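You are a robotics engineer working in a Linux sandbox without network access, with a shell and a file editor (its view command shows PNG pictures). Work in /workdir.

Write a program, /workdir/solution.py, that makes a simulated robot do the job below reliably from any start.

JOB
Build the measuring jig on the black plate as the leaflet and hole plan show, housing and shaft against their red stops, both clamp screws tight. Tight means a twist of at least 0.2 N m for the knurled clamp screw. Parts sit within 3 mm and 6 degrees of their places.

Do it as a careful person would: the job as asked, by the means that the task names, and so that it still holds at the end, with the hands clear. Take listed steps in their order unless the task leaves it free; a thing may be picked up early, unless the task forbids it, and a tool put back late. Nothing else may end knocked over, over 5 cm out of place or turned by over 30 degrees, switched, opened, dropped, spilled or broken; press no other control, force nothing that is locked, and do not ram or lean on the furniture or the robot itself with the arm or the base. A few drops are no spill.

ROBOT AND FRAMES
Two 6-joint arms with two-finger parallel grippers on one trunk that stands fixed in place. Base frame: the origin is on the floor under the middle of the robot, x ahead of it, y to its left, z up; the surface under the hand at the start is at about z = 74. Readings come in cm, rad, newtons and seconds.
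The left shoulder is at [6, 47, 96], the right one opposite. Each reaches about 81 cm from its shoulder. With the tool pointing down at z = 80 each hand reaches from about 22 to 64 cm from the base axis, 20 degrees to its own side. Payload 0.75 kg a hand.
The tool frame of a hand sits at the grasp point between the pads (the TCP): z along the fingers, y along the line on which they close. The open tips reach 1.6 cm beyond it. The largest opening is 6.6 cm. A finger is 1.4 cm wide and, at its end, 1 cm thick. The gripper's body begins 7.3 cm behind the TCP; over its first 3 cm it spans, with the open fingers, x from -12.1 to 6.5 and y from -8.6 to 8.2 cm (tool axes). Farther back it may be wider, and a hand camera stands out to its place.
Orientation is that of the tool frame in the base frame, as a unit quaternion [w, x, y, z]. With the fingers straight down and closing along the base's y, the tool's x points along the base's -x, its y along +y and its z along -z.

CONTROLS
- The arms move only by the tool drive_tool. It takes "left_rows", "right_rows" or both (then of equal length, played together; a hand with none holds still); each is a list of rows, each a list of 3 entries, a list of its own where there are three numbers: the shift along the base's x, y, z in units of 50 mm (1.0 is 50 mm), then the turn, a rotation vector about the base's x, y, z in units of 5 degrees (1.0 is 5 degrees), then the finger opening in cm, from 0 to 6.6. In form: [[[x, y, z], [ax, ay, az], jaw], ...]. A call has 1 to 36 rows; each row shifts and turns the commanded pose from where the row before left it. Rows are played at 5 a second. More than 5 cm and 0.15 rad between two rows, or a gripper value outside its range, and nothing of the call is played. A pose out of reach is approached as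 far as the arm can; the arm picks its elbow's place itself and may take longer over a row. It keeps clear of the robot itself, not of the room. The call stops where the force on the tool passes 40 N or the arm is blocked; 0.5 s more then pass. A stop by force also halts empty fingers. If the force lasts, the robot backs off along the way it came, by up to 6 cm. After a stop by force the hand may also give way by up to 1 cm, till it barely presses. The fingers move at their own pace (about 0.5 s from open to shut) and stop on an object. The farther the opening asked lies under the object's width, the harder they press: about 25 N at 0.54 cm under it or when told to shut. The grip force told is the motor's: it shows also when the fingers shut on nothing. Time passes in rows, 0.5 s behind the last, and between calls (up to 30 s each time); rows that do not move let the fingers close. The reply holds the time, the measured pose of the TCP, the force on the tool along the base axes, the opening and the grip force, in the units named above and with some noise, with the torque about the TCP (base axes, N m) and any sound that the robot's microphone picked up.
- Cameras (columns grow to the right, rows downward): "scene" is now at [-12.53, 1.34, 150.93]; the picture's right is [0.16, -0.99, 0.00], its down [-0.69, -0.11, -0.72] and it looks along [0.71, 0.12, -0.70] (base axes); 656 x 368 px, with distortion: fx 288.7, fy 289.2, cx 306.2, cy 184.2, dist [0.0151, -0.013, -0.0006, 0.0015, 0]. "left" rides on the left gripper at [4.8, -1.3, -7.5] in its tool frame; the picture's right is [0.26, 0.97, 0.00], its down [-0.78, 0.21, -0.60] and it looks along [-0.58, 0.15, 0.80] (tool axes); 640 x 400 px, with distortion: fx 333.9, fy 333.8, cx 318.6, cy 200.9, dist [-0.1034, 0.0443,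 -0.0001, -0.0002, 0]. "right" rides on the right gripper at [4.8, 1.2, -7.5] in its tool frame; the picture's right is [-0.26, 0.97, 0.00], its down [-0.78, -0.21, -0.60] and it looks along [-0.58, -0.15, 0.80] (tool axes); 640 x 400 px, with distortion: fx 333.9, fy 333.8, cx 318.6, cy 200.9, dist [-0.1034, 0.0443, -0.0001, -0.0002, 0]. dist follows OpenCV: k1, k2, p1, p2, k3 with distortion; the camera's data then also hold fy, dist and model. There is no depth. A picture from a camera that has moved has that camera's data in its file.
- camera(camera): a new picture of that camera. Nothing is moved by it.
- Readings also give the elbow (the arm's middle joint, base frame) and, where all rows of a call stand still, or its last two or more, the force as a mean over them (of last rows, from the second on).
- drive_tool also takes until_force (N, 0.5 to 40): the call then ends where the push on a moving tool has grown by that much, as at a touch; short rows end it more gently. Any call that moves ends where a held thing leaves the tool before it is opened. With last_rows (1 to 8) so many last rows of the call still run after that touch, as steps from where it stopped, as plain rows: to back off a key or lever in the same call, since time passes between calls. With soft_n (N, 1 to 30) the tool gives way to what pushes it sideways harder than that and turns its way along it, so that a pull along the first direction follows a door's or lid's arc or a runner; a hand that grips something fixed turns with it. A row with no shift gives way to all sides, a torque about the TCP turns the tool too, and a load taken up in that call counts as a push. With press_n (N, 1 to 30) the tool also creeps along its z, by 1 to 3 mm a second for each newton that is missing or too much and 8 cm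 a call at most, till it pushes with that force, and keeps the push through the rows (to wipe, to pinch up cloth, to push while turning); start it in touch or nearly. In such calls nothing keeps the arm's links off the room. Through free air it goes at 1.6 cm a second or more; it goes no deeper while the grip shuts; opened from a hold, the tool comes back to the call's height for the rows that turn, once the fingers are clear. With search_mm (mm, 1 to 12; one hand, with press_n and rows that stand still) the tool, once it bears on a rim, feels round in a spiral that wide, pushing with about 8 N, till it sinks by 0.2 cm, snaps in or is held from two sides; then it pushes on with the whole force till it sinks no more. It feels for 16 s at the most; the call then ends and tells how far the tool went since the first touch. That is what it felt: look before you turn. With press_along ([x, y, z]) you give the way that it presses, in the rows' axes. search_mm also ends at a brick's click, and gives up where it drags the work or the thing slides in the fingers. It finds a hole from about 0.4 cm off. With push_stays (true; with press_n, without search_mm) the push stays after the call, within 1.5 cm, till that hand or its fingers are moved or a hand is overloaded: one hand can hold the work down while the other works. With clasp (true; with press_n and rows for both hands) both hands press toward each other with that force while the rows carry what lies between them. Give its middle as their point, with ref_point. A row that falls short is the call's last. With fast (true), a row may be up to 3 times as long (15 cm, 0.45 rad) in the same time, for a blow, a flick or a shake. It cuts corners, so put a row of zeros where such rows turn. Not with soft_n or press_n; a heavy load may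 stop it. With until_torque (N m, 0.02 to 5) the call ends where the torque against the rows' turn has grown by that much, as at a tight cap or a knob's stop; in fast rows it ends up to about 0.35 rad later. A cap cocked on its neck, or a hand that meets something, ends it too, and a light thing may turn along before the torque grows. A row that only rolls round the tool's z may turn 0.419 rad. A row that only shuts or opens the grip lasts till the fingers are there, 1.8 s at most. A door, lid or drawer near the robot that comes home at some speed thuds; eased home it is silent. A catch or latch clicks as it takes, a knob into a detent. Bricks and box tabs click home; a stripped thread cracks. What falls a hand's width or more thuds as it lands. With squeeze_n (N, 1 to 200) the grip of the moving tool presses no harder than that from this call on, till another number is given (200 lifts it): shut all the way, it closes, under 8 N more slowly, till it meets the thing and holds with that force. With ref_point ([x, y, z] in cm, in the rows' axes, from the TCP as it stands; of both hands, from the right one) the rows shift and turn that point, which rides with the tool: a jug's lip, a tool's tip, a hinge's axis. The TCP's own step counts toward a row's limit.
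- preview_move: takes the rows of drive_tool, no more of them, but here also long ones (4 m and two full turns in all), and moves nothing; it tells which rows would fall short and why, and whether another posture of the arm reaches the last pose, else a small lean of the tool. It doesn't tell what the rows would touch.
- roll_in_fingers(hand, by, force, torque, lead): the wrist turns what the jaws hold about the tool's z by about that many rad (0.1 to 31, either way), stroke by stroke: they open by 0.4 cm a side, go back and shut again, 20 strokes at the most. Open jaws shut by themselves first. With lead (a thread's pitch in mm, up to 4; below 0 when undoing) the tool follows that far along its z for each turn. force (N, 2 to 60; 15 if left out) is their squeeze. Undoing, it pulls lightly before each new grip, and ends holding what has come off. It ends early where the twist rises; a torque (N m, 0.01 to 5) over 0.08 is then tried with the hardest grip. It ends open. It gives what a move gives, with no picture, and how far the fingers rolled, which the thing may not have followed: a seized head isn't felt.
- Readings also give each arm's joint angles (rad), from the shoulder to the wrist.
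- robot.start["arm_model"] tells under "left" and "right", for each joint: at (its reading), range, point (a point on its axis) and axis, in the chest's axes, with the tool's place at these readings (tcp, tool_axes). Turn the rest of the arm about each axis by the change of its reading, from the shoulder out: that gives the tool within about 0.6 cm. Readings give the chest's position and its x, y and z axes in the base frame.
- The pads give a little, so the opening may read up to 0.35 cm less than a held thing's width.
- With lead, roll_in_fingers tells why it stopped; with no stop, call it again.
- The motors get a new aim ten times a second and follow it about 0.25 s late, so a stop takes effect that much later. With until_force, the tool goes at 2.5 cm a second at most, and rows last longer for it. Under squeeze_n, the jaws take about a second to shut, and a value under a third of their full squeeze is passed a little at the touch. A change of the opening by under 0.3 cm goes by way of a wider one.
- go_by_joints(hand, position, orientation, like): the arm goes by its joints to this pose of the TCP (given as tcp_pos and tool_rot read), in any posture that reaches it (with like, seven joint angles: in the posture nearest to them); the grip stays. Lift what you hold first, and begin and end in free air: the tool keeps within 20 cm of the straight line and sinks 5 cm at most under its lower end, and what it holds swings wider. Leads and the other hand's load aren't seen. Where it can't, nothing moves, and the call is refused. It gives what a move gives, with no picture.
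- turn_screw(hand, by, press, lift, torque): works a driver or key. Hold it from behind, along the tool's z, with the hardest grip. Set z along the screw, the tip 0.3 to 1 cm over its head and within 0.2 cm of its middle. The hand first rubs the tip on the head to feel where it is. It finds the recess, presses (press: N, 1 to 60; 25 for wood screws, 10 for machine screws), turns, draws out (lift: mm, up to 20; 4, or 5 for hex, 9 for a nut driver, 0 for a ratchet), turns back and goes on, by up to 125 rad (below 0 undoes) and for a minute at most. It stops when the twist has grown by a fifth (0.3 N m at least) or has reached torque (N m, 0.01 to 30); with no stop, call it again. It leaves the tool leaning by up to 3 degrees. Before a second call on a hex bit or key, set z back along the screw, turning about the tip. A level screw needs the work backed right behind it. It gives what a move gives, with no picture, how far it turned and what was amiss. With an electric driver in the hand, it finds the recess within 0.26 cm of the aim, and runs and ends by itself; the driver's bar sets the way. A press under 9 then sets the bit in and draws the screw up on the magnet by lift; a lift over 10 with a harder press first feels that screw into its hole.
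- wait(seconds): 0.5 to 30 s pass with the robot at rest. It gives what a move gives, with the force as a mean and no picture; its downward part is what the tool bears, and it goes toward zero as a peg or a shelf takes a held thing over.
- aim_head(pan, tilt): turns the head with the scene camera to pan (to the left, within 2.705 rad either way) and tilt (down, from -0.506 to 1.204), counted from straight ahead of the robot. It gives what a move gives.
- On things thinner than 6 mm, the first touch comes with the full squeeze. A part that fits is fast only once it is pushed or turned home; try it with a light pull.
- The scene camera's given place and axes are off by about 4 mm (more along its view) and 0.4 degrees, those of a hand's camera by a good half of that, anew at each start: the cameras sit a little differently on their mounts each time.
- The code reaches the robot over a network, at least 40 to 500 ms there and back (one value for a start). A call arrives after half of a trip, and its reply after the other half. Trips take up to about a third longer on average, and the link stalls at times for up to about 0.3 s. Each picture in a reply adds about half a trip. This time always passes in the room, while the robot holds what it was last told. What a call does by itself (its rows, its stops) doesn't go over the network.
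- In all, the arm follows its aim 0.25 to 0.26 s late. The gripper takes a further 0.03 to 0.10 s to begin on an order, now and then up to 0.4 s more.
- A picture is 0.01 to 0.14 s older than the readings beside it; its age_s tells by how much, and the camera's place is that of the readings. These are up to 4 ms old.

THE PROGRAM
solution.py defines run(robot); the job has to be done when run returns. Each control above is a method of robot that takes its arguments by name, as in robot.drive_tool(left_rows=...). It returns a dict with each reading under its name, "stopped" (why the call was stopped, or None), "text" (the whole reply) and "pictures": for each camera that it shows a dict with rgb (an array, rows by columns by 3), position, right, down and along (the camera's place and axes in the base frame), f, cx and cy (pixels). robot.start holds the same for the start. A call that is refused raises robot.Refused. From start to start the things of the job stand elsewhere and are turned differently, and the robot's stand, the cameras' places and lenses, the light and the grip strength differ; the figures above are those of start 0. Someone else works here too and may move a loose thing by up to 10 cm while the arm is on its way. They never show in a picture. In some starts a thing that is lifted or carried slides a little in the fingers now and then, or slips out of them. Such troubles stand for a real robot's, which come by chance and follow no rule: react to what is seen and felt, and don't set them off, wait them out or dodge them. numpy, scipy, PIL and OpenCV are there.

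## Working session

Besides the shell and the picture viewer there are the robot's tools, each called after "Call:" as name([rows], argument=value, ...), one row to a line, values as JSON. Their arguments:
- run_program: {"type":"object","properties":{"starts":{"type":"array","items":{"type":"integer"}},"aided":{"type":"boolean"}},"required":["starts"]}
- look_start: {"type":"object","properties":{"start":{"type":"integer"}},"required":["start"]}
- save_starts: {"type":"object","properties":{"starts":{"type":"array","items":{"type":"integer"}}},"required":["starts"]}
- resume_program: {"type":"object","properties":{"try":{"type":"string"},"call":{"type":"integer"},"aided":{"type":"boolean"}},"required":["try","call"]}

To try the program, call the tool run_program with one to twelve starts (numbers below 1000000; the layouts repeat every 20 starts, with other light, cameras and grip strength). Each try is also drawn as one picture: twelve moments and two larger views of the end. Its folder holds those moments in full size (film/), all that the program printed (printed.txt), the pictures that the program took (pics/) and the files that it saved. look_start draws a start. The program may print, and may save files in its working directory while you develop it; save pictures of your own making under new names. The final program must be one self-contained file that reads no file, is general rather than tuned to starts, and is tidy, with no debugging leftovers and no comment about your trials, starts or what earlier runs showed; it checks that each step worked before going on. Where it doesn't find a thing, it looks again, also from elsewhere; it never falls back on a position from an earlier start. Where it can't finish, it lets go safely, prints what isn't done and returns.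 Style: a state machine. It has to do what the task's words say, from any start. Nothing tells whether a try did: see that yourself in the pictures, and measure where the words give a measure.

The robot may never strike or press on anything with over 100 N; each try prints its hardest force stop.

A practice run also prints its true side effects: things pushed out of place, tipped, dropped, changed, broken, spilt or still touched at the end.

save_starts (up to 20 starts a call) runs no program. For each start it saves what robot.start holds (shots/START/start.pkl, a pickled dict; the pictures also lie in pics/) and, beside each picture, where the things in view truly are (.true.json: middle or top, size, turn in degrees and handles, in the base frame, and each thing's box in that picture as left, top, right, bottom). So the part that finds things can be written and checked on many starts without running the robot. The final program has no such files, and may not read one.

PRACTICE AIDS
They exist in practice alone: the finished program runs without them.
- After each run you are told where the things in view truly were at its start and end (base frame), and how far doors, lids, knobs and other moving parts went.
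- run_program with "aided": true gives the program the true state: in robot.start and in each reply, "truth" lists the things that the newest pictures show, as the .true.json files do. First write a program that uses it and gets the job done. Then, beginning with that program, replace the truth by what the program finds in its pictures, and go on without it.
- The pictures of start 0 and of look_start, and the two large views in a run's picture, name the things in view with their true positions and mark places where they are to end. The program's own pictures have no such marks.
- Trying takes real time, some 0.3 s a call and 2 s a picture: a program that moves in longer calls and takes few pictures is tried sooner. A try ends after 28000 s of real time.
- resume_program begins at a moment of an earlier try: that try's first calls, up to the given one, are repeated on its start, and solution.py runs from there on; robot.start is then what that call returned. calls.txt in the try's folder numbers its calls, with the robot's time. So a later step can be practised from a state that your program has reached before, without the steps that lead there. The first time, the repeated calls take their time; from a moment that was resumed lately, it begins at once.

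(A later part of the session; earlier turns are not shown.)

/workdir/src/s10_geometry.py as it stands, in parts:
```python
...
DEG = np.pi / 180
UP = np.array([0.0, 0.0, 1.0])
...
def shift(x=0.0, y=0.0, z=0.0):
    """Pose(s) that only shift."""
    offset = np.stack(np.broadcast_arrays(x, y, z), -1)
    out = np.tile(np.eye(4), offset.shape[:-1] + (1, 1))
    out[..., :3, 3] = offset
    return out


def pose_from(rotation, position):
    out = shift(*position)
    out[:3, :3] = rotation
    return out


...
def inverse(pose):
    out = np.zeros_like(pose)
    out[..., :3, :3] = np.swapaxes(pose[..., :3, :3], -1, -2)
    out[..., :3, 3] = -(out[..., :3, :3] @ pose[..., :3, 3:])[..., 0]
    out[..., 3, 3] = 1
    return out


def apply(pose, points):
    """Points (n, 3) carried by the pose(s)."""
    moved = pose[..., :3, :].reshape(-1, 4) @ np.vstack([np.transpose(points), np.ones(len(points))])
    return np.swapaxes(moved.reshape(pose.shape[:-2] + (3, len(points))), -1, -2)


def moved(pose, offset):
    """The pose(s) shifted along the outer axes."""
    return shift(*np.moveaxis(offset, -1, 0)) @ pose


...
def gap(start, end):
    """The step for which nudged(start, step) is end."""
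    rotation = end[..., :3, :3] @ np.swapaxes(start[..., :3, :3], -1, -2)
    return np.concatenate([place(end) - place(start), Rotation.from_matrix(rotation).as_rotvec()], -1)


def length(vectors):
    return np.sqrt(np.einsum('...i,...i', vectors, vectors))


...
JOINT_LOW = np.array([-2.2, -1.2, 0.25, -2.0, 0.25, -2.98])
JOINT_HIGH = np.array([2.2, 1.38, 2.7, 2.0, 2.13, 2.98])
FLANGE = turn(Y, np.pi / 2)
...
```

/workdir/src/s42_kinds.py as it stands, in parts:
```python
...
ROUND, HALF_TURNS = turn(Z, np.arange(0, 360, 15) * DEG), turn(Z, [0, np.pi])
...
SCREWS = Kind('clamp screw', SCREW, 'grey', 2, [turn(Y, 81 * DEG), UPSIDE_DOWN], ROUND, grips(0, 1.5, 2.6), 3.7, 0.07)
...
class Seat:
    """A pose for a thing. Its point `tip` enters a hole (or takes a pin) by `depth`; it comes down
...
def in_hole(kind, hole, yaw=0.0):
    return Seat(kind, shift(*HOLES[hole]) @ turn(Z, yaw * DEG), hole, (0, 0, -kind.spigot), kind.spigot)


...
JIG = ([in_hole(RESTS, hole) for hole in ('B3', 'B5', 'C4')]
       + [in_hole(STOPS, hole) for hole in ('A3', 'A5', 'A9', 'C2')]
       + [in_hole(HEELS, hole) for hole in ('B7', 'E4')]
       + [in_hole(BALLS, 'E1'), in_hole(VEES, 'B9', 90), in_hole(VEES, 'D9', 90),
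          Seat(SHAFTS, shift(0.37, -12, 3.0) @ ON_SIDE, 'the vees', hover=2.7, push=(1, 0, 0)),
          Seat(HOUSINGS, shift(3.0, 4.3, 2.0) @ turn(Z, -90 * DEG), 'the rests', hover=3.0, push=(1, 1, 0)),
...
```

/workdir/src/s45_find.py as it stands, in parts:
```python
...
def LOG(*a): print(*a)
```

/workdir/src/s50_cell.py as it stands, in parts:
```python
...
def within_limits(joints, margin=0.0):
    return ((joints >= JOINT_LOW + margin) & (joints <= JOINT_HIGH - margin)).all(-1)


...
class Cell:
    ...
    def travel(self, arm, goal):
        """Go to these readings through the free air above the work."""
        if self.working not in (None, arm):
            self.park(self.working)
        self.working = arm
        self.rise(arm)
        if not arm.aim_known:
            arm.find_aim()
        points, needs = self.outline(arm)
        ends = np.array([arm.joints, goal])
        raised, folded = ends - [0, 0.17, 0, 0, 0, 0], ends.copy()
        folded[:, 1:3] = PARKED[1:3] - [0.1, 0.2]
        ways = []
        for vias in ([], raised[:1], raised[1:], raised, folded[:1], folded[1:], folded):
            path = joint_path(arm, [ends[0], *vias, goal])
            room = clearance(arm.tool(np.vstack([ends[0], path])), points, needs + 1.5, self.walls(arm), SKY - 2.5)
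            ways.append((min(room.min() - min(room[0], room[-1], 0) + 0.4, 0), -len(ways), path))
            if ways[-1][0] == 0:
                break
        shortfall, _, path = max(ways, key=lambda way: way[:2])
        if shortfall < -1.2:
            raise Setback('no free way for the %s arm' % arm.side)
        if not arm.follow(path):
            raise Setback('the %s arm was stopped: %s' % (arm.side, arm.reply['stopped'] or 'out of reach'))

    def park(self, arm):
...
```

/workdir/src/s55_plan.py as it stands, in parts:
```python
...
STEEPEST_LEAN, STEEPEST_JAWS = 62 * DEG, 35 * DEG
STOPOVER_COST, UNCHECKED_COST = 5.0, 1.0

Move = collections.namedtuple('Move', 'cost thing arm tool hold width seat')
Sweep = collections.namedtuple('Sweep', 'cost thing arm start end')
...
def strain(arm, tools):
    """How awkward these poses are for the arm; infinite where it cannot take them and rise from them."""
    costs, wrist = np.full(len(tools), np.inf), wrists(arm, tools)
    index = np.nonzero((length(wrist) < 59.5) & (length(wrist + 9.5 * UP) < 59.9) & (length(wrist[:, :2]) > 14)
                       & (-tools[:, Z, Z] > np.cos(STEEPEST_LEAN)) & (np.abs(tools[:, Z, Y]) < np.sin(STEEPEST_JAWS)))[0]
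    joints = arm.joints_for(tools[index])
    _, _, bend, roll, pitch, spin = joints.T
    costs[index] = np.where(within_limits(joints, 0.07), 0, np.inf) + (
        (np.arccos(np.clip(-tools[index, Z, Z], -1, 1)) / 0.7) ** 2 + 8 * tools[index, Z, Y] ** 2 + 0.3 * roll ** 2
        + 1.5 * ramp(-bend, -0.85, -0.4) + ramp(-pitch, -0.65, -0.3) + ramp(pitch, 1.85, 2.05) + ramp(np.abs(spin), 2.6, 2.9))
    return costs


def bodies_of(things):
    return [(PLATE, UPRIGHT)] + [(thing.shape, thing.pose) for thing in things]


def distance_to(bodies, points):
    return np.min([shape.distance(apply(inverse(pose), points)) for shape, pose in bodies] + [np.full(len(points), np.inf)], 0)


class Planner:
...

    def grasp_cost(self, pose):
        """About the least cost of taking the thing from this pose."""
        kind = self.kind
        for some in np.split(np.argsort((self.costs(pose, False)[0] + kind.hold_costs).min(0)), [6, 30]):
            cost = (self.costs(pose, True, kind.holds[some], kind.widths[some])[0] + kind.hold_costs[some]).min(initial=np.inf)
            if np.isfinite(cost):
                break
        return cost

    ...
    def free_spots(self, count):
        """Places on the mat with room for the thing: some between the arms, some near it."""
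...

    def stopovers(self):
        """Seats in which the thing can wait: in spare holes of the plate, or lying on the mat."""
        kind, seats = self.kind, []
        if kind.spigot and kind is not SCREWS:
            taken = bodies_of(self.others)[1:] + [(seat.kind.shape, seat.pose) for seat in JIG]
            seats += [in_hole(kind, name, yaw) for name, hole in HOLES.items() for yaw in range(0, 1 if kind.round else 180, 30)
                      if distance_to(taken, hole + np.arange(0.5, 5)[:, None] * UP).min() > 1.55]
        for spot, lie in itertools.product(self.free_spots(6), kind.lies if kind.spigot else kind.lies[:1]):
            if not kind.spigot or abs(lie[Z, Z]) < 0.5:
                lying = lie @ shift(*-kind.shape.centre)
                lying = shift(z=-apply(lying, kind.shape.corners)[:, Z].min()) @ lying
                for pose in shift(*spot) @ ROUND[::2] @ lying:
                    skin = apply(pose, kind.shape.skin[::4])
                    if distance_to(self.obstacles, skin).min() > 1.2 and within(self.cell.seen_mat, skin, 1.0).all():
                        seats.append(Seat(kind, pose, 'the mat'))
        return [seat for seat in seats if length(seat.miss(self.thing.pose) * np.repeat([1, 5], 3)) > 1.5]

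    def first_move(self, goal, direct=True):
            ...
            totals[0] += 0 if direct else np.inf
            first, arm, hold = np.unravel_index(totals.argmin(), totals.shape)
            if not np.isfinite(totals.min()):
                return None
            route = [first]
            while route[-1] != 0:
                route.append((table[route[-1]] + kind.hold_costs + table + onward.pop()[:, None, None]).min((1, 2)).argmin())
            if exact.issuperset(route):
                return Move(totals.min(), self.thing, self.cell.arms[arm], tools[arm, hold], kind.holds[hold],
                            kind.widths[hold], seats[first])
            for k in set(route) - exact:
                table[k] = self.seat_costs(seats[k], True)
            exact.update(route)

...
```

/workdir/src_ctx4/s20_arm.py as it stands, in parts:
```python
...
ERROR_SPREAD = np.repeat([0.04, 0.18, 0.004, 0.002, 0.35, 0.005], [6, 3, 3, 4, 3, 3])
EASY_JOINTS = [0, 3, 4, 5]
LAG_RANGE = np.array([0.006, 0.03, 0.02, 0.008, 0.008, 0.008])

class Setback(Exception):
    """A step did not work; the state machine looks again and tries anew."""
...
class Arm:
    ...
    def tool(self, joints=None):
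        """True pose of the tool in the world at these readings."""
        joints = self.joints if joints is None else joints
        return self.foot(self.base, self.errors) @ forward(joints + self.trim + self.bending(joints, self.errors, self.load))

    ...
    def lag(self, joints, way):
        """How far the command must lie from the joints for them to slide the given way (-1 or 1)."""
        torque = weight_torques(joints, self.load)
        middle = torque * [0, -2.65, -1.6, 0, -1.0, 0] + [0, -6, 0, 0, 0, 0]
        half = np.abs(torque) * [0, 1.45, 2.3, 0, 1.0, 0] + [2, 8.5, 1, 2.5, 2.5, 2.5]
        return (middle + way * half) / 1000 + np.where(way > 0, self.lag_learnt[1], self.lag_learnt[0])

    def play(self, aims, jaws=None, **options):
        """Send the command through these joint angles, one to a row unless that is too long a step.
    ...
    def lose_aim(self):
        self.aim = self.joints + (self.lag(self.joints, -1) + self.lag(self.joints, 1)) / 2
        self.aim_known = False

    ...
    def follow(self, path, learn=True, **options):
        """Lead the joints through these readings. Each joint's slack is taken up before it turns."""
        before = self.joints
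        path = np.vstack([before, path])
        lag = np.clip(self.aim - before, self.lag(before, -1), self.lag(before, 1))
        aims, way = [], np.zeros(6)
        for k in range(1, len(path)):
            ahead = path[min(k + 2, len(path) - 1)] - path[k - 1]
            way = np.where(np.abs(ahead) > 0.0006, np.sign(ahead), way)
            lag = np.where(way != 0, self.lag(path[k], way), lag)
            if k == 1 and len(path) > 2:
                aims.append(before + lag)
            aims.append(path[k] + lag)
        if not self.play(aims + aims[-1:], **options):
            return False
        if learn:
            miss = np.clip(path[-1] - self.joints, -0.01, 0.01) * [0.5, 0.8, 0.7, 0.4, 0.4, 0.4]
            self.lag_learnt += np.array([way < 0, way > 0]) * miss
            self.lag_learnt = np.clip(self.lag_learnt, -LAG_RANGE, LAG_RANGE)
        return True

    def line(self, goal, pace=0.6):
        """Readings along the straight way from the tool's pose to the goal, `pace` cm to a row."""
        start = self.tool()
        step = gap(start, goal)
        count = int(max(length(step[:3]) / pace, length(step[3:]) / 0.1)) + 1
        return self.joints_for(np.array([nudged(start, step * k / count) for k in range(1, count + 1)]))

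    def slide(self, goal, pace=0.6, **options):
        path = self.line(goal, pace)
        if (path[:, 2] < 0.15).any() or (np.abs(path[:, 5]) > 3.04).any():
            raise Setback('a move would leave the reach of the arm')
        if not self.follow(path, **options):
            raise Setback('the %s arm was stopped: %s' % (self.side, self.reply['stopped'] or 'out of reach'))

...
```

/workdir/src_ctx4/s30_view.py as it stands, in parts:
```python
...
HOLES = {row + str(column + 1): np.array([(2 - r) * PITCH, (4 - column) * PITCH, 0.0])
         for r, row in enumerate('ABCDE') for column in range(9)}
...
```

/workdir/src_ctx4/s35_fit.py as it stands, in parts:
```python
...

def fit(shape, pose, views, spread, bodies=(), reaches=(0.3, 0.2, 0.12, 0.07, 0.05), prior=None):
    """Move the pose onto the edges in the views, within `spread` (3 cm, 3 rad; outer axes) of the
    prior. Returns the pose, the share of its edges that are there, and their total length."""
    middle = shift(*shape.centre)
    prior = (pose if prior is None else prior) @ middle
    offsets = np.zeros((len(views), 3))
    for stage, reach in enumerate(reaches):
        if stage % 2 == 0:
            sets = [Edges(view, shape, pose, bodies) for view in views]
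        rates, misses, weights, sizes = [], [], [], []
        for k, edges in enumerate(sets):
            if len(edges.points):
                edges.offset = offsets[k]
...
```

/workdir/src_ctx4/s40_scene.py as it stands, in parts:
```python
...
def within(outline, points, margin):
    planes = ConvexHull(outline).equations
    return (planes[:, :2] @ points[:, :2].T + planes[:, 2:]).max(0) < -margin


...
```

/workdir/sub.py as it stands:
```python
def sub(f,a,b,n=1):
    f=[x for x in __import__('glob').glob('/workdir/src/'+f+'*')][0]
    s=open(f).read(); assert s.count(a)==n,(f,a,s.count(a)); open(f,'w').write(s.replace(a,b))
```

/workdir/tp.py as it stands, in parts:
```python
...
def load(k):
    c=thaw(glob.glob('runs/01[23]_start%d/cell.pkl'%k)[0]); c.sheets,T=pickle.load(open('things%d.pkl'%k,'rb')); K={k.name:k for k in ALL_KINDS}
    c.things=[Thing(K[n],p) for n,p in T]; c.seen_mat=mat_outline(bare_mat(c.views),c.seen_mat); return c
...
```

```bash
cd /workdir && cat src/dev_log.py src/x10.py src/x_common.py fake.py tp.py dv.py t.py; ls runs
```

```text
# ---- development only ----
import pickle, time, os
class Logged:
    def __init__(s, robot):
        s.r = robot; s.start = robot.start; s.Refused = robot.Refused; s.log = [('start', {}, robot.start)]; s.t0 = time.time()
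    def __getattr__(s, name):
        f = getattr(s.r, name)
        def call(**kw):
            try: out = f(**kw)
            except s.Refused as e:
                s.log.append((name, kw, e.args)); raise
            s.log.append((name, kw, out)); return out
        return call
    def note(s, *a): s.log.append(('note', a, None))
    def save(s): pickle.dump(s.log, open('log.pkl', 'wb'))
import time,pickle,os
np.set_printoptions(precision=2,suppress=True,linewidth=200)
def LOG(*a): print(*a,file=open('log.txt','a'))
def freeze(cell,name='cell.pkl'):
    keep=cell.robot
    D=dict(start=keep.start,sheets=cell.sheets,mat=cell.mat,seen_mat=cell.seen_mat,things=[(t.kind.name,t.pose) for t in cell.things],
           arms={a.side:(a.base,a.errors) for a in cell.arms},views=[(v.arm.side,v.picture,v.joints,v.opening) for v in cell.views])
    pickle.dump(D,open(name,'wb'))
def run(robot):
    t=time.process_time(); cell=Cell(robot); cell.draw_back(); cell.find_work(); LOG('cpu',time.process_time()-t,os.environ.get('OPENBLAS_NUM_THREADS'),os.environ.get('OMP_NUM_THREADS'))
    try: cell.search([k for g in LOOKALIKES for k in g],rounds=3)
    except Setback as e: print(e)
    print(len(cell.things),len(cell.views),'cpu %.0f'%(time.process_time()-t)); freeze(cell)
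np.set_printoptions(precision=2,suppress=True,linewidth=200)
def run(robot):
    robot = Logged(robot)
    try: exp(robot)
    finally: robot.save()
DOWN=turn(Y,np.pi); PAD=np.array([.2,0,1.0])
def hand(at,az,tilt,flip=0,pad=PAD): return shift(*at)@turn(Z,az)@turn(Y,-tilt*DEG)@DOWN@turn(Z,flip*np.pi)@shift(*-pad)
def bearing(a,p): d=np.array(p)-place(a.base@a.shoulder); return np.arctan2(d[1],d[0])
def okj(q): return (q>=JOINT_LOW).all() and (q<=JOINT_HIGH).all()
def go(a,T):
    q=a.joints_for(T); assert okj(q),q
    st=gap(a.tool(),T); n=int(max(length(st[:3])/3.2,length(st[3:])/.12,np.abs(q-a.joints).max()/.15))+2
    ok=a.follow(np.linspace(a.joints,q,n+1)[1:]); assert ok,a.reply['text']
def look(a,tag=''):
    p=a.robot.camera(camera=a.side)['pictures'][a.side]
    a.joints=backward(inverse(a.shoulder)@camera_pose(p)@inverse(a.mount))
    v=View(p,a.tool()@a.lens(),finger_bodies(a.tool(),a.opening)); v.tool=a.tool(); v.opening=a.opening; v.pic=p
    a.robot.note('look',tag,a.side,v.pose,v.tool,a.opening); return v
def retrim(a,v):
    o=pose_from_rings(v,v.pose,PLAIN_HOLES,(.12,.004))
    if o:
        ft=inverse(a.foot(a.base,a.errors)); d=gap(a.tool(),o[0]@inverse(a.lens())); a.trim=a.trim+backward(ft@o[0]@inverse(a.lens()))-backward(ft@a.tool()); return o[2],d[:3]
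def in_hand(a,v,shape,H,spread=(.1,.05,.1,.01,.04,.01)):
    w=View(v.pic,a.lens(),finger_bodies(np.eye(4),v.opening),.005); H2,sc,ln=fit(shape,H,[w],spread); a.robot.note('inhand',H2)
    return H2,'%s %.2f %.1f'%(gap(H,H2)*[10,10,10,57,57,57],sc,ln)
def setup(robot,sides=('left','right')):
    tr=robot.start['truth']; pin=[t for t in tr if 'stop' in t['name']][0]['centre']; c=np.array([pin[0]+8.4,pin[1]-30,76])
    A={s:Arm(robot,s) for s in('left','right')}; cal=Calibration(list(A.values()),shift(*-c)); cal.spread[:4]=[.3,.3,.1,.002]
    def park(a): go(a,hand(np.array([30,42 if a.side=='left' else -42,94])-c,0,0))
    for a in A.values(): a.find_aim(); park(a)
    for s in sides:
        a=A[s]; sg=1 if s=='left' else -1
        for d,h,az,tilt,flip in [(11,13,0,0,0),(8,10,60,-15,0),(8,10,-60,-15,0),(16,7,0,35,0),(0,9,0,35,1),(6,7,0,10,0),(10,10,90*sg,0,0)]:
            b=bearing(a,[0,0,0]); T=hand([-d*np.cos(b),-d*np.sin(b),h],b+az*DEG,tilt,flip)
            if flip: T=T@turn(Z,.5*sg)
            for k in range(20):
                if a.joints_for(T)[2]<.5: T=shift(-np.cos(b),-np.sin(b),0)@T
            if not okj(a.joints_for(T)): print('skip',a.joints_for(T)); continue
            go(a,T); a.set_jaw(6.6,1); v=look(a,'cal'); g=guess_from_lattice(v) if cal.count(a)<3 else v.pose
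            o=None if g is None else pose_from_rings(v,g,PLAIN_HOLES,(1,.05))
            if o: print(s[0],o[2],'%.2f'%length(gap(v.pose,o[0])[:3]),end='; '); cal.add(a,o[0],o[1])
        print(a.errors[6:9]); park(a)
    return A,c,park
def truth(r,name,c,at):
    T=[t for t in r.get('truth',[]) if name in t['name']]
    if T: t=min(T,key=lambda t:length(np.array(t['centre'])-c-at)); return np.array(t['centre'])-c,t['yaw'],t['tilt'],t['size']
def pick(a,shape,P,G,width,spread=(.3,.3,.15,.02,.02,.1),squeeze=0):
    V=[]
    T=P@G; go(a,shift(z=6)@T@shift(z=-3)); a.set_jaw(min(6.6,width+2.4))
    for off in (shift(z=2)@P@G@shift(z=-3.5),P@G@shift(z=-2.2)):
        a.slide(off,1.2); V.append(look(a,'pre')); P2,sc,ln=fit(shape,P,V,spread,reaches=(.5,.3,.2,.12,.07,.05)); print(' fit',gap(P,P2)*[10,10,10,57,57,57],'%.2f'%sc,end=''); a.robot.note('fit',P2)
    a.slide(P2@G); n=len(a.robot.log); m=a.settle(P2@G,across=.08); print(' settle',len(a.robot.log)-n,m*[10,10,10,57,57,57])
    V.append(look(a,'at')); P3,sc,ln=fit(shape,P2,V,spread,prior=P); H=inverse(a.tool())@P3
    a.set_jaw(squeeze,5); print(' grip',a.opening,a.reply[a.side+'_grip_force'],place(H),end=' ')
    a.slide(shift(z=2.5)@a.tool()); H2,txt=in_hand(a,look(a,'held'),shape,H); print(txt,a.opening); return H2
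# offline stand-in for the robot: ideal joints, blank pictures
from dv import *
class Fake:
    Refused=RuntimeError
    def __init__(s,start):
        s.start=start; s.reply=dict(start); s.reply['stopped']=None; s.calls=0; s.rows=0
        s.cmd={k:Arm.read_tool(type('a',(),dict(side=k)),start) for k in('left','right')}
        s.mount={k:inverse(s.cmd[k])@camera_pose(start['pictures'][k]) for k in s.cmd}
    def out(s):
        s.calls+=1
        for k,T in s.cmd.items():
            x,y,z,w=Rotation.from_matrix(T[:3,:3]).as_quat(); s.reply[k+'_tcp_pos']=place(T).tolist(); s.reply[k+'_tool_rot']=[w,x,y,z]
        return dict(s.reply)
    def drive_tool(s,**kw):
        for k in s.cmd:
            for a,b,j in kw.get(k+'_rows',[]):
                assert length(np.array(a))<=1 and length(np.array(b))*5*DEG<=.15,(a,b); s.rows+=1
                s.cmd[k]=nudged(s.cmd[k],np.r_[np.array(a)*5,np.array(b)*5*DEG]); s.reply[k+'_opening']=j
        return s.out()
    def go_by_joints(s,hand,position,orientation,like):
        w,x,y,z=orientation; s.cmd[hand]=pose_from(Rotation.from_quat([x,y,z,w]).as_matrix(),position); return s.out()
    def aim_head(s,**kw): return s.out()
    def camera(s,camera):
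        p=dict(s.start['pictures'][camera])
        if camera!='scene':
            C=s.cmd[camera]@s.mount[camera]; p.update(position=place(C),right=C[:3,0],down=C[:3,1],along=C[:3,2])
        return dict(pictures={camera:p})
Arm.lag=lambda s,j,w: np.zeros(6)
import json
CS={2:(56,-5),3:(41,0),4:(41,10),5:(41,10),13:(41,10),17:(41,10),6:(51,0),19:(51,0),10:(56,0),11:(41,20),16:(36,5)}
def centre(k): return np.r_[CS.get(k%20,(46,5)),76]
def thaw(path):
    D=pickle.load(open(path,'rb')); c=Cell(Fake(D['start'])); c.sheets,c.mat=D['sheets'],D['mat']; A={a.side:a for a in c.arms}
    for a in c.arms: a.base,a.errors=D['arms'][a.side]
    for side,p,j,o in D['views']:
        v=HandView.__new__(HandView); v.picture,v.arm,v.joints,v.opening=p,A[side],j,o; View.__init__(v,p,np.eye(4)); v.update(); c.views.append(v)
    c.seen_mat=D.get('seen_mat',c.seen_mat); K={k.name:k for g in LOOKALIKES for k in g}; c.things=[Thing(K[n],p) for n,p in D.get('things',[])]; return c
def truths(k):
    T={}
    for cam in('scene','left','right'):
        for t in json.load(open('/workdir/shots/%d/pics/000_%s.true.json'%(k%20,cam)))['things']: T[tuple(t['centre'])]=t
    return [(t['name'],np.array(t['centre'])-centre(k),t['yaw'],t['tilt']) for t in T.values()]
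from fake import *
import dv
def load(k):
    c=thaw(glob.glob('runs/01[23]_start%d/cell.pkl'%k)[0]); c.sheets,T=pickle.load(open('things%d.pkl'%k,'rb')); K={k.name:k for k in ALL_KINDS}
    c.things=[Thing(K[n],p) for n,p in T]; c.seen_mat=mat_outline(bare_mat(c.views),c.seen_mat); return c
tl=lambda T:'%3.0f%s'%(np.arccos(min(1,-T[2,2]))/DEG,'c' if T[2,0]<0 else 'd')
nm=lambda K:K.name.split()[0 if K not in(SCREWS,BALLS) else 1][:5]
if __name__=='__main__':
  for k in map(int,sys.argv[1].split(',')):
    c=load(k); F=Foreman(c); t=time.process_time(); print('==',k,centre(k)[:2]); n=0
    while F.open_seats() and n<40:
        seat=F.open_seats()[0]; m=F.early_move(); n+=1
        if m: print(' early',end='')
        m=m or F.next_move(seat)
        if m is None:
            C=[th for th in F.loose() if th.kind is seat.kind]; print(' NO ROUTE',seat.kind.name,seat.name,[th.middle().round(1) for th in C],end='')
            th=C[0] if C else Thing(seat.kind,seat.pose); th.pose,th.seat=seat.pose,seat; c.things=list(dict.fromkeys(c.things+[th])); continue
        th=m.thing
        if isinstance(m,Sweep):
            d=place(m.end)-place(m.start); o=min((o for o in Planner(c,th).outcomes() if length(o[1]*(o[2]+.5)-d)<1e-3),key=lambda o:length(o[0]-place(m.start)))
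            print(' SWEEP',nm(th.kind),th.middle().round(1),m.arm.side[0],tl(m.start),d.round(1),'%.1f'%Planner(c,th).grasp_cost(o[3]),end=';'); th.pose=o[3]; continue
        T2=Planner(c,th).costs(m.seat.pose,True,m.hold[None],np.array([m.width]))[1][c.arms.index(m.arm),0]
        if m.cost>3.5 or m.seat is not seat: print(' %s>%s %s %.1f%s%s;'%(nm(th.kind),m.seat.name[-4:],m.arm.side[0],m.cost,tl(m.tool),tl(T2)),end='')
        th.pose=m.seat.pose; th.seat=seat if m.seat is seat else None
    print('\n  moves',n,'cpu %.0f'%(time.process_time()-t))
import pickle,time,sys,glob
for f in sorted(glob.glob('/workdir/src/s[0-9]*.py')): exec(compile(open(f).read(),f,'exec'))
from show import sheet,plot
np.set_printoptions(precision=2,suppress=True,linewidth=200)
def overlay(v,items,size=170,scale=3,at=None,bodies=()):
    at=apply(items[0][1],items[0][0].centre[None]) if at is None else np.array([at],float); c=np.clip(v.pixels(at)[0],0,v.size).round()
    M=np.array([[scale,0,size*scale/2-c[0]*scale],[0,scale,size*scale/2-c[1]*scale]],float)
    im=cv2.warpAffine(v.rgb,M,(int(size*scale),int(size*scale)),flags=cv2.INTER_CUBIC)
    for shape,pose in items:
        e=Edges(v,shape,pose,bodies)
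        for p,o in zip(v.pixels(apply(pose,e.points)),e.outline):
            u=M@np.r_[p,1]; cv2.circle(im,(int(u[0]*16),int(u[1]*16)),14,(255,0,255) if o else (255,255,0),-1,cv2.LINE_AA,4)
    return im[::-1,::-1]
def rect(v,z,xr,yr,ppc=30,step=1):
    xs=np.arange(xr[1],xr[0],-1/ppc); ys=np.arange(yr[1],yr[0],-1/ppc)
    px=v.pixels(grid(xs,ys,[z])).reshape(len(xs),len(ys),2); im=sample(v.rgb,px)*v.inside(px)[...,None]; im=np.ascontiguousarray(im,np.uint8)
    for a in np.arange(np.ceil(xr[0]),xr[1],step):
        for b in np.arange(np.ceil(yr[0]),yr[1],step):
            cv2.drawMarker(im,(int((yr[1]-b)*ppc),int((xr[1]-a)*ppc)),(255,0,0) if a%5==0 and b%5==0 else (255,0,255),cv2.MARKER_CROSS,7 if a%5==0 and b%5==0 else 3)
    for a in np.arange(np.ceil(xr[0]/5)*5,xr[1],5): cv2.putText(im,'%d'%a,(0,int((xr[1]-a)*ppc)+4),0,.45,(255,255,0))
    for b in np.arange(np.ceil(yr[0]/5)*5,yr[1],5): cv2.putText(im,'%d'%b,(int((yr[1]-b)*ppc)-8,len(xs)-4),0,.45,(255,255,0))
    return im
from fake import *
import dv
dv.DEBUG=len(sys.argv)>3
for k in map(int,sys.argv[1].split(',')):
    c=thaw(glob.glob('runs/01[23]_start%d/cell.pkl'%k)[0]); V=c.views[:int(sys.argv[2])]; t=time.process_time()
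    b=bare_mat(V); c.sheets=[settle_sheet(s,b) for s in c.sheets]; m=mat_outline(b,PLATE.corners[:,:2])
    T,D=find_things([Clues(v,m,c.walls(v.arm)) for v in V],[],np.zeros(2),np.array([45,75.])); c.things=T
    tr=truths(k); bad=[]
    for th in T:
        if th.kind.count==1 and th.kind.name.split()[-1] in('rack','cradle') : continue
        if 'screw' in th.kind.name: bad.append('screw%s %.0f'%(th.middle()[:2].round(),np.arccos(th.pose[2,2])/DEG)); continue
        n,p,y,tl=min(tr,key=lambda t:length(t[1]-th.middle()))
        if length(p-th.middle())>.3 or th.kind.name not in n: bad.append((th.kind.name,n,th.middle()-p))
        if 'strap' in n and abs((np.arctan2(th.pose[1,0],th.pose[0,0])/DEG-y+180)%360-180)>5: bad.append(('yaw',np.arctan2(th.pose[1,0],th.pose[0,0])/DEG,y))
    print(k,len(T),'cpu %.0f'%(time.process_time()-t),[x.name for x in c.lacking([k for g in LOOKALIKES for k in g])],bad,np.array(D[:3]).round().tolist())
    pickle.dump((c.sheets,[(th.kind.name,th.pose) for th in T]),open('things%d.pkl'%k,'wb'))
002_start1
003_start0
004_start0
004_start15
004_start20
004_start40
005_start0
005_start1
005_start15
005_start5
005_start6
005_start8
006_start0
007_start0
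007_start1
008_start0
009_start0
010_start0
011_start1
011_start11
011_start16
011_start17
011_start2
011_start6
012_start16
012_start17
012_start2
012_start6
013_start0
013_start1
013_start10
013_start11
013_start12
013_start18
013_start3
013_start7
```

View /workdir/start0/pics/000_scene.png

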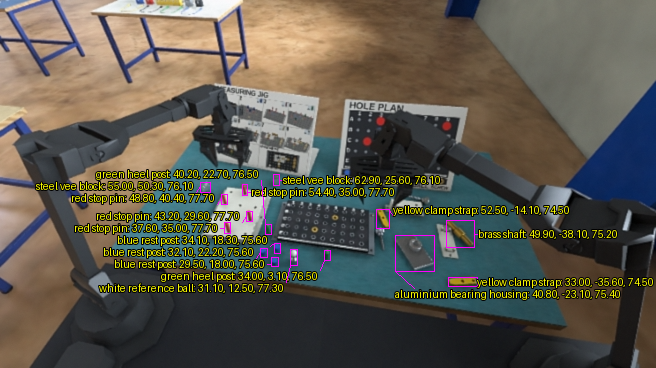

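```bash
cd /workdir && cat src/x78.py src/x8.py; ls runs/008_start0; python3 - <<'E'
import pickle
L=pickle.load(open('runs/008_start0/log.pkl','rb'))
for n,k,o in L:
    if n=='drive_tool':
        print({a:b for a,b in o.items() if a not in('pictures','truth','text')}); print(o['text'][:1200]); break
E
```

```text
def exp7(robot):
    A,c,park=setup(robot,('left',)); a=A['left']
    p=truth(robot.start,'rest',c,np.array([-12,13,0]))[0]; P=shift(p[0],p[1],-.8)
    H=pick(a,REST,P,hand([0,0,1.4],bearing(a,p),35),1.8)
    hole=HOLES['B3']; az=bearing(a,hole)-bearing(a,p); G=shift(*hole)@turn(Z,az)@inverse(H); tip=H@shift(z=-1.2)
    a.slide(shift(z=4)@a.tool(),1.5); go(a,shift(z=4)@G); b=bearing(a,hole)
    def hover(off):
        nonlocal H,G,tip
        a.slide(shift(z=1.8)@G); v=look(a,'hover'); tr=retrim(a,v); H,txt=in_hand(a,v,REST,H,(.03,.03,.03,.005,.02,.005)); G=shift(*hole)@turn(Z,az)@inverse(H); tip=H@shift(z=-1.2)
        O=turn(Z,b)@shift(*off)@turn(Z,-b); a.slide(O@shift(z=1.45)@G); n=len(robot.log); m=a.settle(O@shift(z=1.45)@G,tip,height=.12)
        print(off,tr,txt,'| settle',len(robot.log)-n,m[:3]*10,end=' '); return O
    def state(): return ((place(a.tool()@tip)-hole)@turn(Z,b)[:3,:3]*10).round(1),a.reply['left_ft_force']
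    for off in [(0,0),(.1,0),(-.1,0),(0,.1),(0,-.1),(.2,0),(-.2,0),(0,.2),(0,-.2),(.3,0),(0,.3)]:
        O=hover(off); a.follow(a.line(O@shift(z=.7)@G,.2),learn=False); s=state(); a.follow(a.line(O@shift(z=.2)@G,.2),learn=False); print('->',s[0],*state())
        a.slide(shift(z=1.0)@a.tool())
    for off in [(.3,0),(0,.3)]:
        O=hover(off); t=a.reply['clock']; a.play([a.aim]*3,press_n=5,search_mm=5,press_along=[0,0,-1]); print('search',*state(),a.reply['clock']-t,[(k,v) for k,v in a.reply.items() if k not in robot.start and 'joints allow' not in k],a.reply['stopped']); a.lose_aim()
        a.slide(shift(z=2.5)@a.tool()); a.find_aim()
    O=hover((0,0)); a.follow(a.line(shift(z=.2)@G,.2),learn=False); print(state()); a.set_jaw(3.2,4); a.slide(a.tool()@shift(z=-4),1); look(a,'end')
    print(truth(robot.log[-2][2],'rest',c,hole))
    a.slide(shift(z=6)@a.tool(),2); park(a)
def exp8(robot):
    A,c,park=setup(robot,('right',)); a=A['right']
    for at in ([5,-22,-1],[-5,-22,-1],[15,-25,-1]):
        b=bearing(a,at); go(a,hand(np.array(at)+[-6*np.cos(b),-6*np.sin(b),10],b,0)); look(a,'screw')
        print([(np.array(t['centre'])-c,t) for t in robot.log[-2][2]['truth'] if 'screw' in t['name']])
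    park(a)
def exp(robot): (exp7 if robot.start['left_tcp_pos'][0]==44.54 else exp8)(robot)
def exp(robot):
    A,c,park=setup(robot,('right',)); a=A['right']
    for at in ([5,-22,-1],[-5,-22,-1],[15,-25,-1]):
        b=bearing(a,at); go(a,hand(np.array(at)+[-6*np.cos(b),-6*np.sin(b),10],b,0)); look(a,'screw')
        print([(np.array(t['centre'])-c,t) for t in robot.log[-2][2]['truth'] if 'screw' in t['name']])
    park(a)
calls.txt
film
film.png
log.pkl
pics
printed.txt
solution.py
{'stopped': None, 'clock': 3.4, 'left_tcp_pos': [30.05, 41.99, 95.18], 'left_tool_rot': [0.003, 0.002, 1.0, 0.001], 'left_ft_force': [5.9, -2.1, 0.9], 'left_moment': [0.06, 0.17, 0.01], 'left_opening': 6.59, 'left_grip_force': 0.1, 'left_joint angles': [0.208, -0.304, 0.0, 2.26, -0.003, 1.183, 0.204], 'left_elbow': [2.99, 47.81, 126.31], 'right_tcp_pos': [34.64, -7.39, 102.15], 'right_tool_rot': [-0.003, 0.0, 1.0, -0.006], 'right_ft_force': [-0.1, 2.0, -0.2], 'right_moment': [0.01, 0.02, 0.01], 'right_opening': 6.6, 'right_grip_force': 0.1, 'right_joint angles': [0.944, 0.485, 0.0, 1.009, 0.0, 1.663, 0.944], 'right_elbow': [17.18, -31.56, 119.59], "left joints allow a turn about the tool's z of": [3.142, -2.793], 'chest position': [0.0, 0.01, 95.97], 'chest axes': [[1.0, 0.0, 0.0], [0.0, 1.0, 0.0], [0.0, 0.0, 1.0]], 'head pan, tilt': [0.162, 0.771]}
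clock: 3.4
left_tcp_pos: [30.05, 41.99, 95.18]
left_tool_rot: [0.003, 0.002, 1.0, 0.001]
left_ft_force: [5.9, -2.1, 0.9]
left_moment: [0.06, 0.17, 0.01]
left_opening: 6.59
left_grip_force: 0.1
left_joint angles: [0.208, -0.304, 0.0, 2.26, -0.003, 1.183, 0.204]
left_elbow: [2.99, 47.81, 126.31]
right_tcp_pos: [34.64, -7.39, 102.15]
right_tool_rot: [-0.003, 0.0, 1.0, -0.006]
right_ft_force: [-0.1, 2.0, -0.2]
right_moment: [0.01, 0.02, 0.01]
right_opening: 6.6
right_grip_force: 0.1
right_joint angles: [0.944, 0.485, 0.0, 1.009, 0.0, 1.663, 0.944]
right_elbow: [17.18, -31.56, 119.59]
left joints allow a turn about the tool's z of: [3.142, -2.793]
chest position: [0.0, 0.01, 95.97]
chest axes: [[1.0, 0.0, 0.0], [0.0, 1.0, 0.0], [0.0, 0.0, 1.0]]
head pan, tilt: [0.162, 0.771]
```

```bash
cd /workdir && rm -rf src_ctx5 && cp -r src src_ctx5 && cat sub.py lint.py && python3 - <<'E'
from sub import sub
sub('s10',"JOINT_HIGH = np.array([2.2, 1.38,","JOINT_HIGH = np.array([2.2, 1.41,")
sub('s55',"within_limits(joints, 0.07), 0, np.inf)","within_limits(joints, JOINT_ROOM), 0, np.inf)")
sub('s55',"STOPOVER_COST, UNCHECKED_COST = 5.0, 1.0\n","STOPOVER_COST, UNCHECKED_COST = 5.0, 1.0\nJOINT_ROOM = np.array([0.07, 0.015, 0.07, 0.07, 0.07, 0.07])\n")
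sub('s55',"'cost thing arm tool hold width seat')","'cost thing arm tool hold width seat stance')")
sub('s55',"""                return Move(totals.min(), self.thing, self.cell.arms[arm], tools[arm, hold], kind.holds[hold],
                            kind.widths[hold], seats[first])
""","""                tool, arm, hold, width = tools[arm, hold], self.cell.arms[arm], kind.holds[hold], kind.widths[hold]
                return Move(totals.min(), self.thing, arm, tool, hold, width, seats[first], self.stance(arm, hold, width, seats[first]))
""")
sub('s55',"""    def grasp_cost(self, pose):""","""    def stance(self, arm, hold, width, seat):
        \"\"\"The pose in which this arm can best put the thing into the seat with this hold, or None.\"\"\"
        costs, tools = (values[self.cell.arms.index(arm), 0] for values in self.costs(seat.pose, True, hold[None], np.array([width])))
        return tools @ inverse(hold) if np.isfinite(costs) else None

    def grasp_cost(self, pose):""")
sub('s55',"""    def stopovers(self):
        \"\"\"Seats in which the thing can wait: in spare holes of the plate, or lying on the mat.\"\"\"
        kind, seats = self.kind, []
        if kind.spigot and kind is not SCREWS:
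            taken = bodies_of(self.others)[1:] + [(seat.kind.shape, seat.pose) for seat in JIG]
            seats += [in_hole(kind, name, yaw) for name, hole in HOLES.items() for yaw in range(0, 1 if kind.round else 180, 30)
                      if distance_to(taken, hole + np.arange(0.5, 5)[:, None] * UP).min() > 1.55]
        for spot, lie in itertools.product(self.free_spots(6), kind.lies if kind.spigot else kind.lies[:1]):
            if not kind.spigot or abs(lie[Z, Z]) < 0.5:
                lying = lie @ shift(*-kind.shape.centre)
                lying = shift(z=-apply(lying, kind.shape.corners)[:, Z].min()) @ lying
                for pose in shift(*spot) @ ROUND[::2] @ lying:
                    skin = apply(pose, kind.shape.skin[::4])
                    if distance_to(self.obstacles, skin).min() > 1.2 and within(self.cell.seen_mat, skin, 1.0).all():
                        seats.append(Seat(kind, pose, 'the mat'))
        return [seat for seat in seats if length(seat.miss(self.thing.pose) * np.repeat([1, 5], 3)) > 1.5]
""","""    def on_mat(self, lies):
        \"\"\"Seats at free places on the mat, with the thing lying in one of these ways.\"\"\"
        shape, seats = self.kind.shape, []
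        for spot, lie in itertools.product(self.free_spots(6), lies):
            lying = pose_from(lie[:3, :3], np.zeros(3)) @ shift(*-shape.centre)
            for pose in shift(*spot) @ ROUND[::2] @ shift(z=-apply(lying, shape.corners)[:, Z].min()) @ lying:
                skin = apply(pose, shape.skin[::4])
                if distance_to(self.obstacles, skin).min() > 1.2 and within(self.cell.seen_mat, skin, 1.0).all():
                    seats.append(Seat(self.kind, pose, 'the mat'))
        return seats

    def stopovers(self):
        \"\"\"Seats in which the thing can wait: in spare holes of the plate, or lying on the mat.\"\"\"
        kind, seats = self.kind, []
        if kind.spigot and kind is not SCREWS:
            taken = bodies_of(self.others)[1:] + [(seat.kind.shape, seat.pose) for seat in JIG]
            seats += [in_hole(kind, name, yaw) for name, hole in HOLES.items() for yaw in range(0, 1 if kind.round else 180, 30)
                      if distance_to(taken, hole + np.arange(0.5, 5)[:, None] * UP).min() > 1.55]
        seats += self.on_mat([lie for lie in kind.lies if abs(lie[Z, Z]) < 0.5] if kind.spigot else kind.lies[:1])
        return [seat for seat in seats if length(seat.miss(self.thing.pose) * np.repeat([1, 5], 3)) > 1.5]

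    def way_out(self, arm, width, seats):
        \"\"\"For a thing in the hand: the easiest of these seats that it can be put in, and its pose there.\"\"\"
        hold, own = inverse(arm.grip), self.cell.arms.index(arm)
        costs = [self.costs(seat.pose, False, hold[None], np.array([width]))[0][own, 0] for seat in seats]
        for k in np.argsort(costs)[:np.isfinite(costs).sum()]:
            stance = self.stance(arm, hold, width, seats[k])
            if stance is not None:
                return seats[k], stance
""")
# Arm
sub('s20',"EASY_JOINTS = [0, 3, 4, 5]\n","EASY_JOINTS, UPPER_JOINT = [0, 3, 4, 5], 1\n")
sub('s20','''        """How far the command must lie from the joints for them to slide the given way (-1 or 1)."""''','''        """How far the command must lie from the joints for them to slide the given way (-1 or 1); at 0
        friction holds them most surely."""''')
sub('s20',"np.where(way > 0, self.lag_learnt[1], self.lag_learnt[0])","(self.lag_learnt[1] * (1 + way) + self.lag_learnt[0] * (1 - way)) / 2")
sub('s20',"self.aim = self.joints + (self.lag(self.joints, -1) + self.lag(self.joints, 1)) / 2","self.aim = self.joints + self.lag(self.joints, 0)")
sub('s20',"""        if not self.play(aims + aims[-1:], **options):
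            return False
        if learn:
            miss = np.clip(path[-1] - self.joints, -0.01, 0.01) * [0.5, 0.8, 0.7, 0.4, 0.4, 0.4]
            self.lag_learnt += np.array([way < 0, way > 0]) * miss
            self.lag_learnt = np.clip(self.lag_learnt, -LAG_RANGE, LAG_RANGE)
        return True
""","""        if not self.play(aims + aims[-1:], **options):
            return False
        if learn:
            self.learn(path[-1], way)
        return True

    def learn(self, wanted, way):
        \"\"\"After a move through free air: correct the lags by what the joints fell short.\"\"\"
        miss = np.clip(wanted - self.joints, -0.01, 0.01) * [0.5, 0.6, 0.6, 0.4, 0.4, 0.4]
        self.lag_learnt = np.clip(self.lag_learnt + np.array([way < -0.9, way > 0.9]) * miss, -LAG_RANGE, LAG_RANGE)

    def insist(self, played):
        if not played:
            raise Setback('the %s arm was stopped: %s' % (self.side, self.reply['stopped'] or 'out of reach'))
""")
s=open('src/s20_arm.py').read()
i=s.index("        if not self.follow(path, **options):\n            raise Setback('the %s arm was stopped")
s=s[:i]+'''        self.insist(self.follow(path, **options))

    def edge(self, point, target, upright=True, learn=True):
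        """One small step of `point` (a pose in the tool frame) toward the target. The elbow rests, and
        so does the stiff shoulder unless the step is to go up or down."""
        now, free = self.tool() @ point, EASY_JOINTS + [UPPER_JOINT] * upright
        rates = gap(now, self.tool(self.joints + 0.001 * np.eye(6)[free]) @ point) / 0.001
        weights = np.array([1, 1, 1 if upright else 0.1, 1.5, 1.5, 1.5])
        step = np.zeros(6)
        step[free] = np.linalg.lstsq(np.vstack([rates.T * weights[:, None], 0.6 * np.eye(len(free))]),
                                     np.r_[gap(now, target) * weights, np.zeros(len(free))], rcond=None)[0]
        way, wanted = np.clip(step / 0.002, -1, 1), self.joints + step
        if upright:
            way[UPPER_JOINT] = np.sign(step[UPPER_JOINT])
        self.insist(self.play([wanted + self.lag(wanted, way)] * 2))
        if learn:
            self.learn(wanted, way)
        LOG('    edge', 'want', gap(now, target)[:3] * 10, 'left', gap(self.tool() @ point, target) * [10, 10, 10, 57, 57, 57], 'F', self.reply[self.side + '_ft_force'], 'dq', (wanted - self.joints) * 1000, learn)

    def settle(self, point, target, across=0.07, height=0.12, tries=7):
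        """Correct until `point` is at the target."""
        for _ in range(tries):
            miss = gap(self.tool() @ point, target)
            if length(miss[:2]) > 0.6 or length(miss[3:]) > 2 * DEG:
                self.slide(target @ inverse(point))
            elif abs(miss[Z]) > height or length(miss[:2]) > across:
                self.edge(point, target, abs(miss[Z]) > height)
            else:
                break

    def press(self, point, target, ledge=0.0):
        """Lower `point` straight toward the target till it sinks no more, gently where it may meet a
        ledge at that height. Returns how far above the target it has stayed."""
        height, stalls = gap(target, self.tool() @ point)[Z], 0
        while stalls < 3 and height > -0.6:
            room = height - (ledge if height > ledge - 0.4 else 0.0)
            lead = np.clip(0.6 * room, 0.3 + 0.12 * stalls, 1.0)
            self.edge(point, moved(target, (height - lead) * UP), learn=room > lead + 0.3 and not stalls)
            before, height = height, gap(target, self.tool() @ point)[Z]
            stalls = stalls + 1 if before - height < 0.07 else 0
        return height

    def relax(self):
        """Stop pushing on what the hand touches."""
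        self.insist(self.play([self.joints + self.lag(self.joints, 0)] * 2))

    def set_jaw(self, opening, rows=3, **options):
        self.insist(self.play([self.aim] * rows, np.full(rows, opening), **options))
'''
open('src/s20_arm.py','w').write(s)
sub('s50',"""        if not arm.follow(path):
            raise Setback('the %s arm was stopped: %s' % (arm.side, arm.reply['stopped'] or 'out of reach'))
""","""        arm.insist(arm.follow(path))
""")
# fit: pivot
sub('s35',"reaches=(0.3, 0.2, 0.12, 0.07, 0.05), prior=None):","reaches=(0.3, 0.2, 0.12, 0.07, 0.05), prior=None, pivot=None):")
sub('s35',"""    prior. Returns the pose, the share of its edges that are there, and their total length.\"\"\"
    middle = shift(*shape.centre)
""","""    prior at the shape's pivot. Returns the pose, the share of its edges that are there, and their length.\"\"\"
    middle = shift(*(shape.centre if pivot is None else pivot))
""")
E
```

```text
def sub(f,a,b,n=1):
    f=[x for x in __import__('glob').glob('/workdir/src/'+f+'*')][0]
    s=open(f).read(); assert s.count(a)==n,(f,a,s.count(a)); open(f,'w').write(s.replace(a,b))
import dis,builtins,sys,ast
src=open('/workdir/solution.py').read(); code=compile(src,'solution.py','exec'); ns={}; exec(code,ns)
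used=set()
def walk(c):
    for i in dis.get_instructions(c):
        if i.opname in('LOAD_GLOBAL','LOAD_NAME'):
            used.add(i.argval)
            if i.opname=='LOAD_GLOBAL' and i.argval not in ns and not hasattr(builtins,i.argval): print('UNDEFINED',i.argval,'in',c.co_name)
    for k in c.co_consts:
        if hasattr(k,'co_code'): walk(k)
walk(code)
T=ast.parse(src); stored={n.attr for n in ast.walk(T) if isinstance(n,ast.Attribute) and isinstance(n.ctx,ast.Store)}|{n.name for n in ast.walk(T) if isinstance(n,ast.FunctionDef)}|{t.id for c in ast.walk(T) if isinstance(c,ast.ClassDef) for n in c.body if isinstance(n,(ast.Assign,ast.AnnAssign)) for t in ast.walk(n) if isinstance(t,ast.Name)}
for n in ast.walk(T):
    if isinstance(n,ast.Attribute) and isinstance(n.value,ast.Name) and n.value.id in('self','arm','cell','part','kind','thing','view','job') and n.attr not in stored: print('UNKNOWN ATTR',n.value.id,n.attr,n.lineno)
if len(sys.argv)>1:
    attrs={n.attr for n in ast.walk(T) if isinstance(n,ast.Attribute) and isinstance(n.ctx,ast.Load)}
    print('unused',[k for k in ns if k not in used and not k.startswith('__')],[k for k in stored if k not in attrs and k not in used and not k.startswith('__')])
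```

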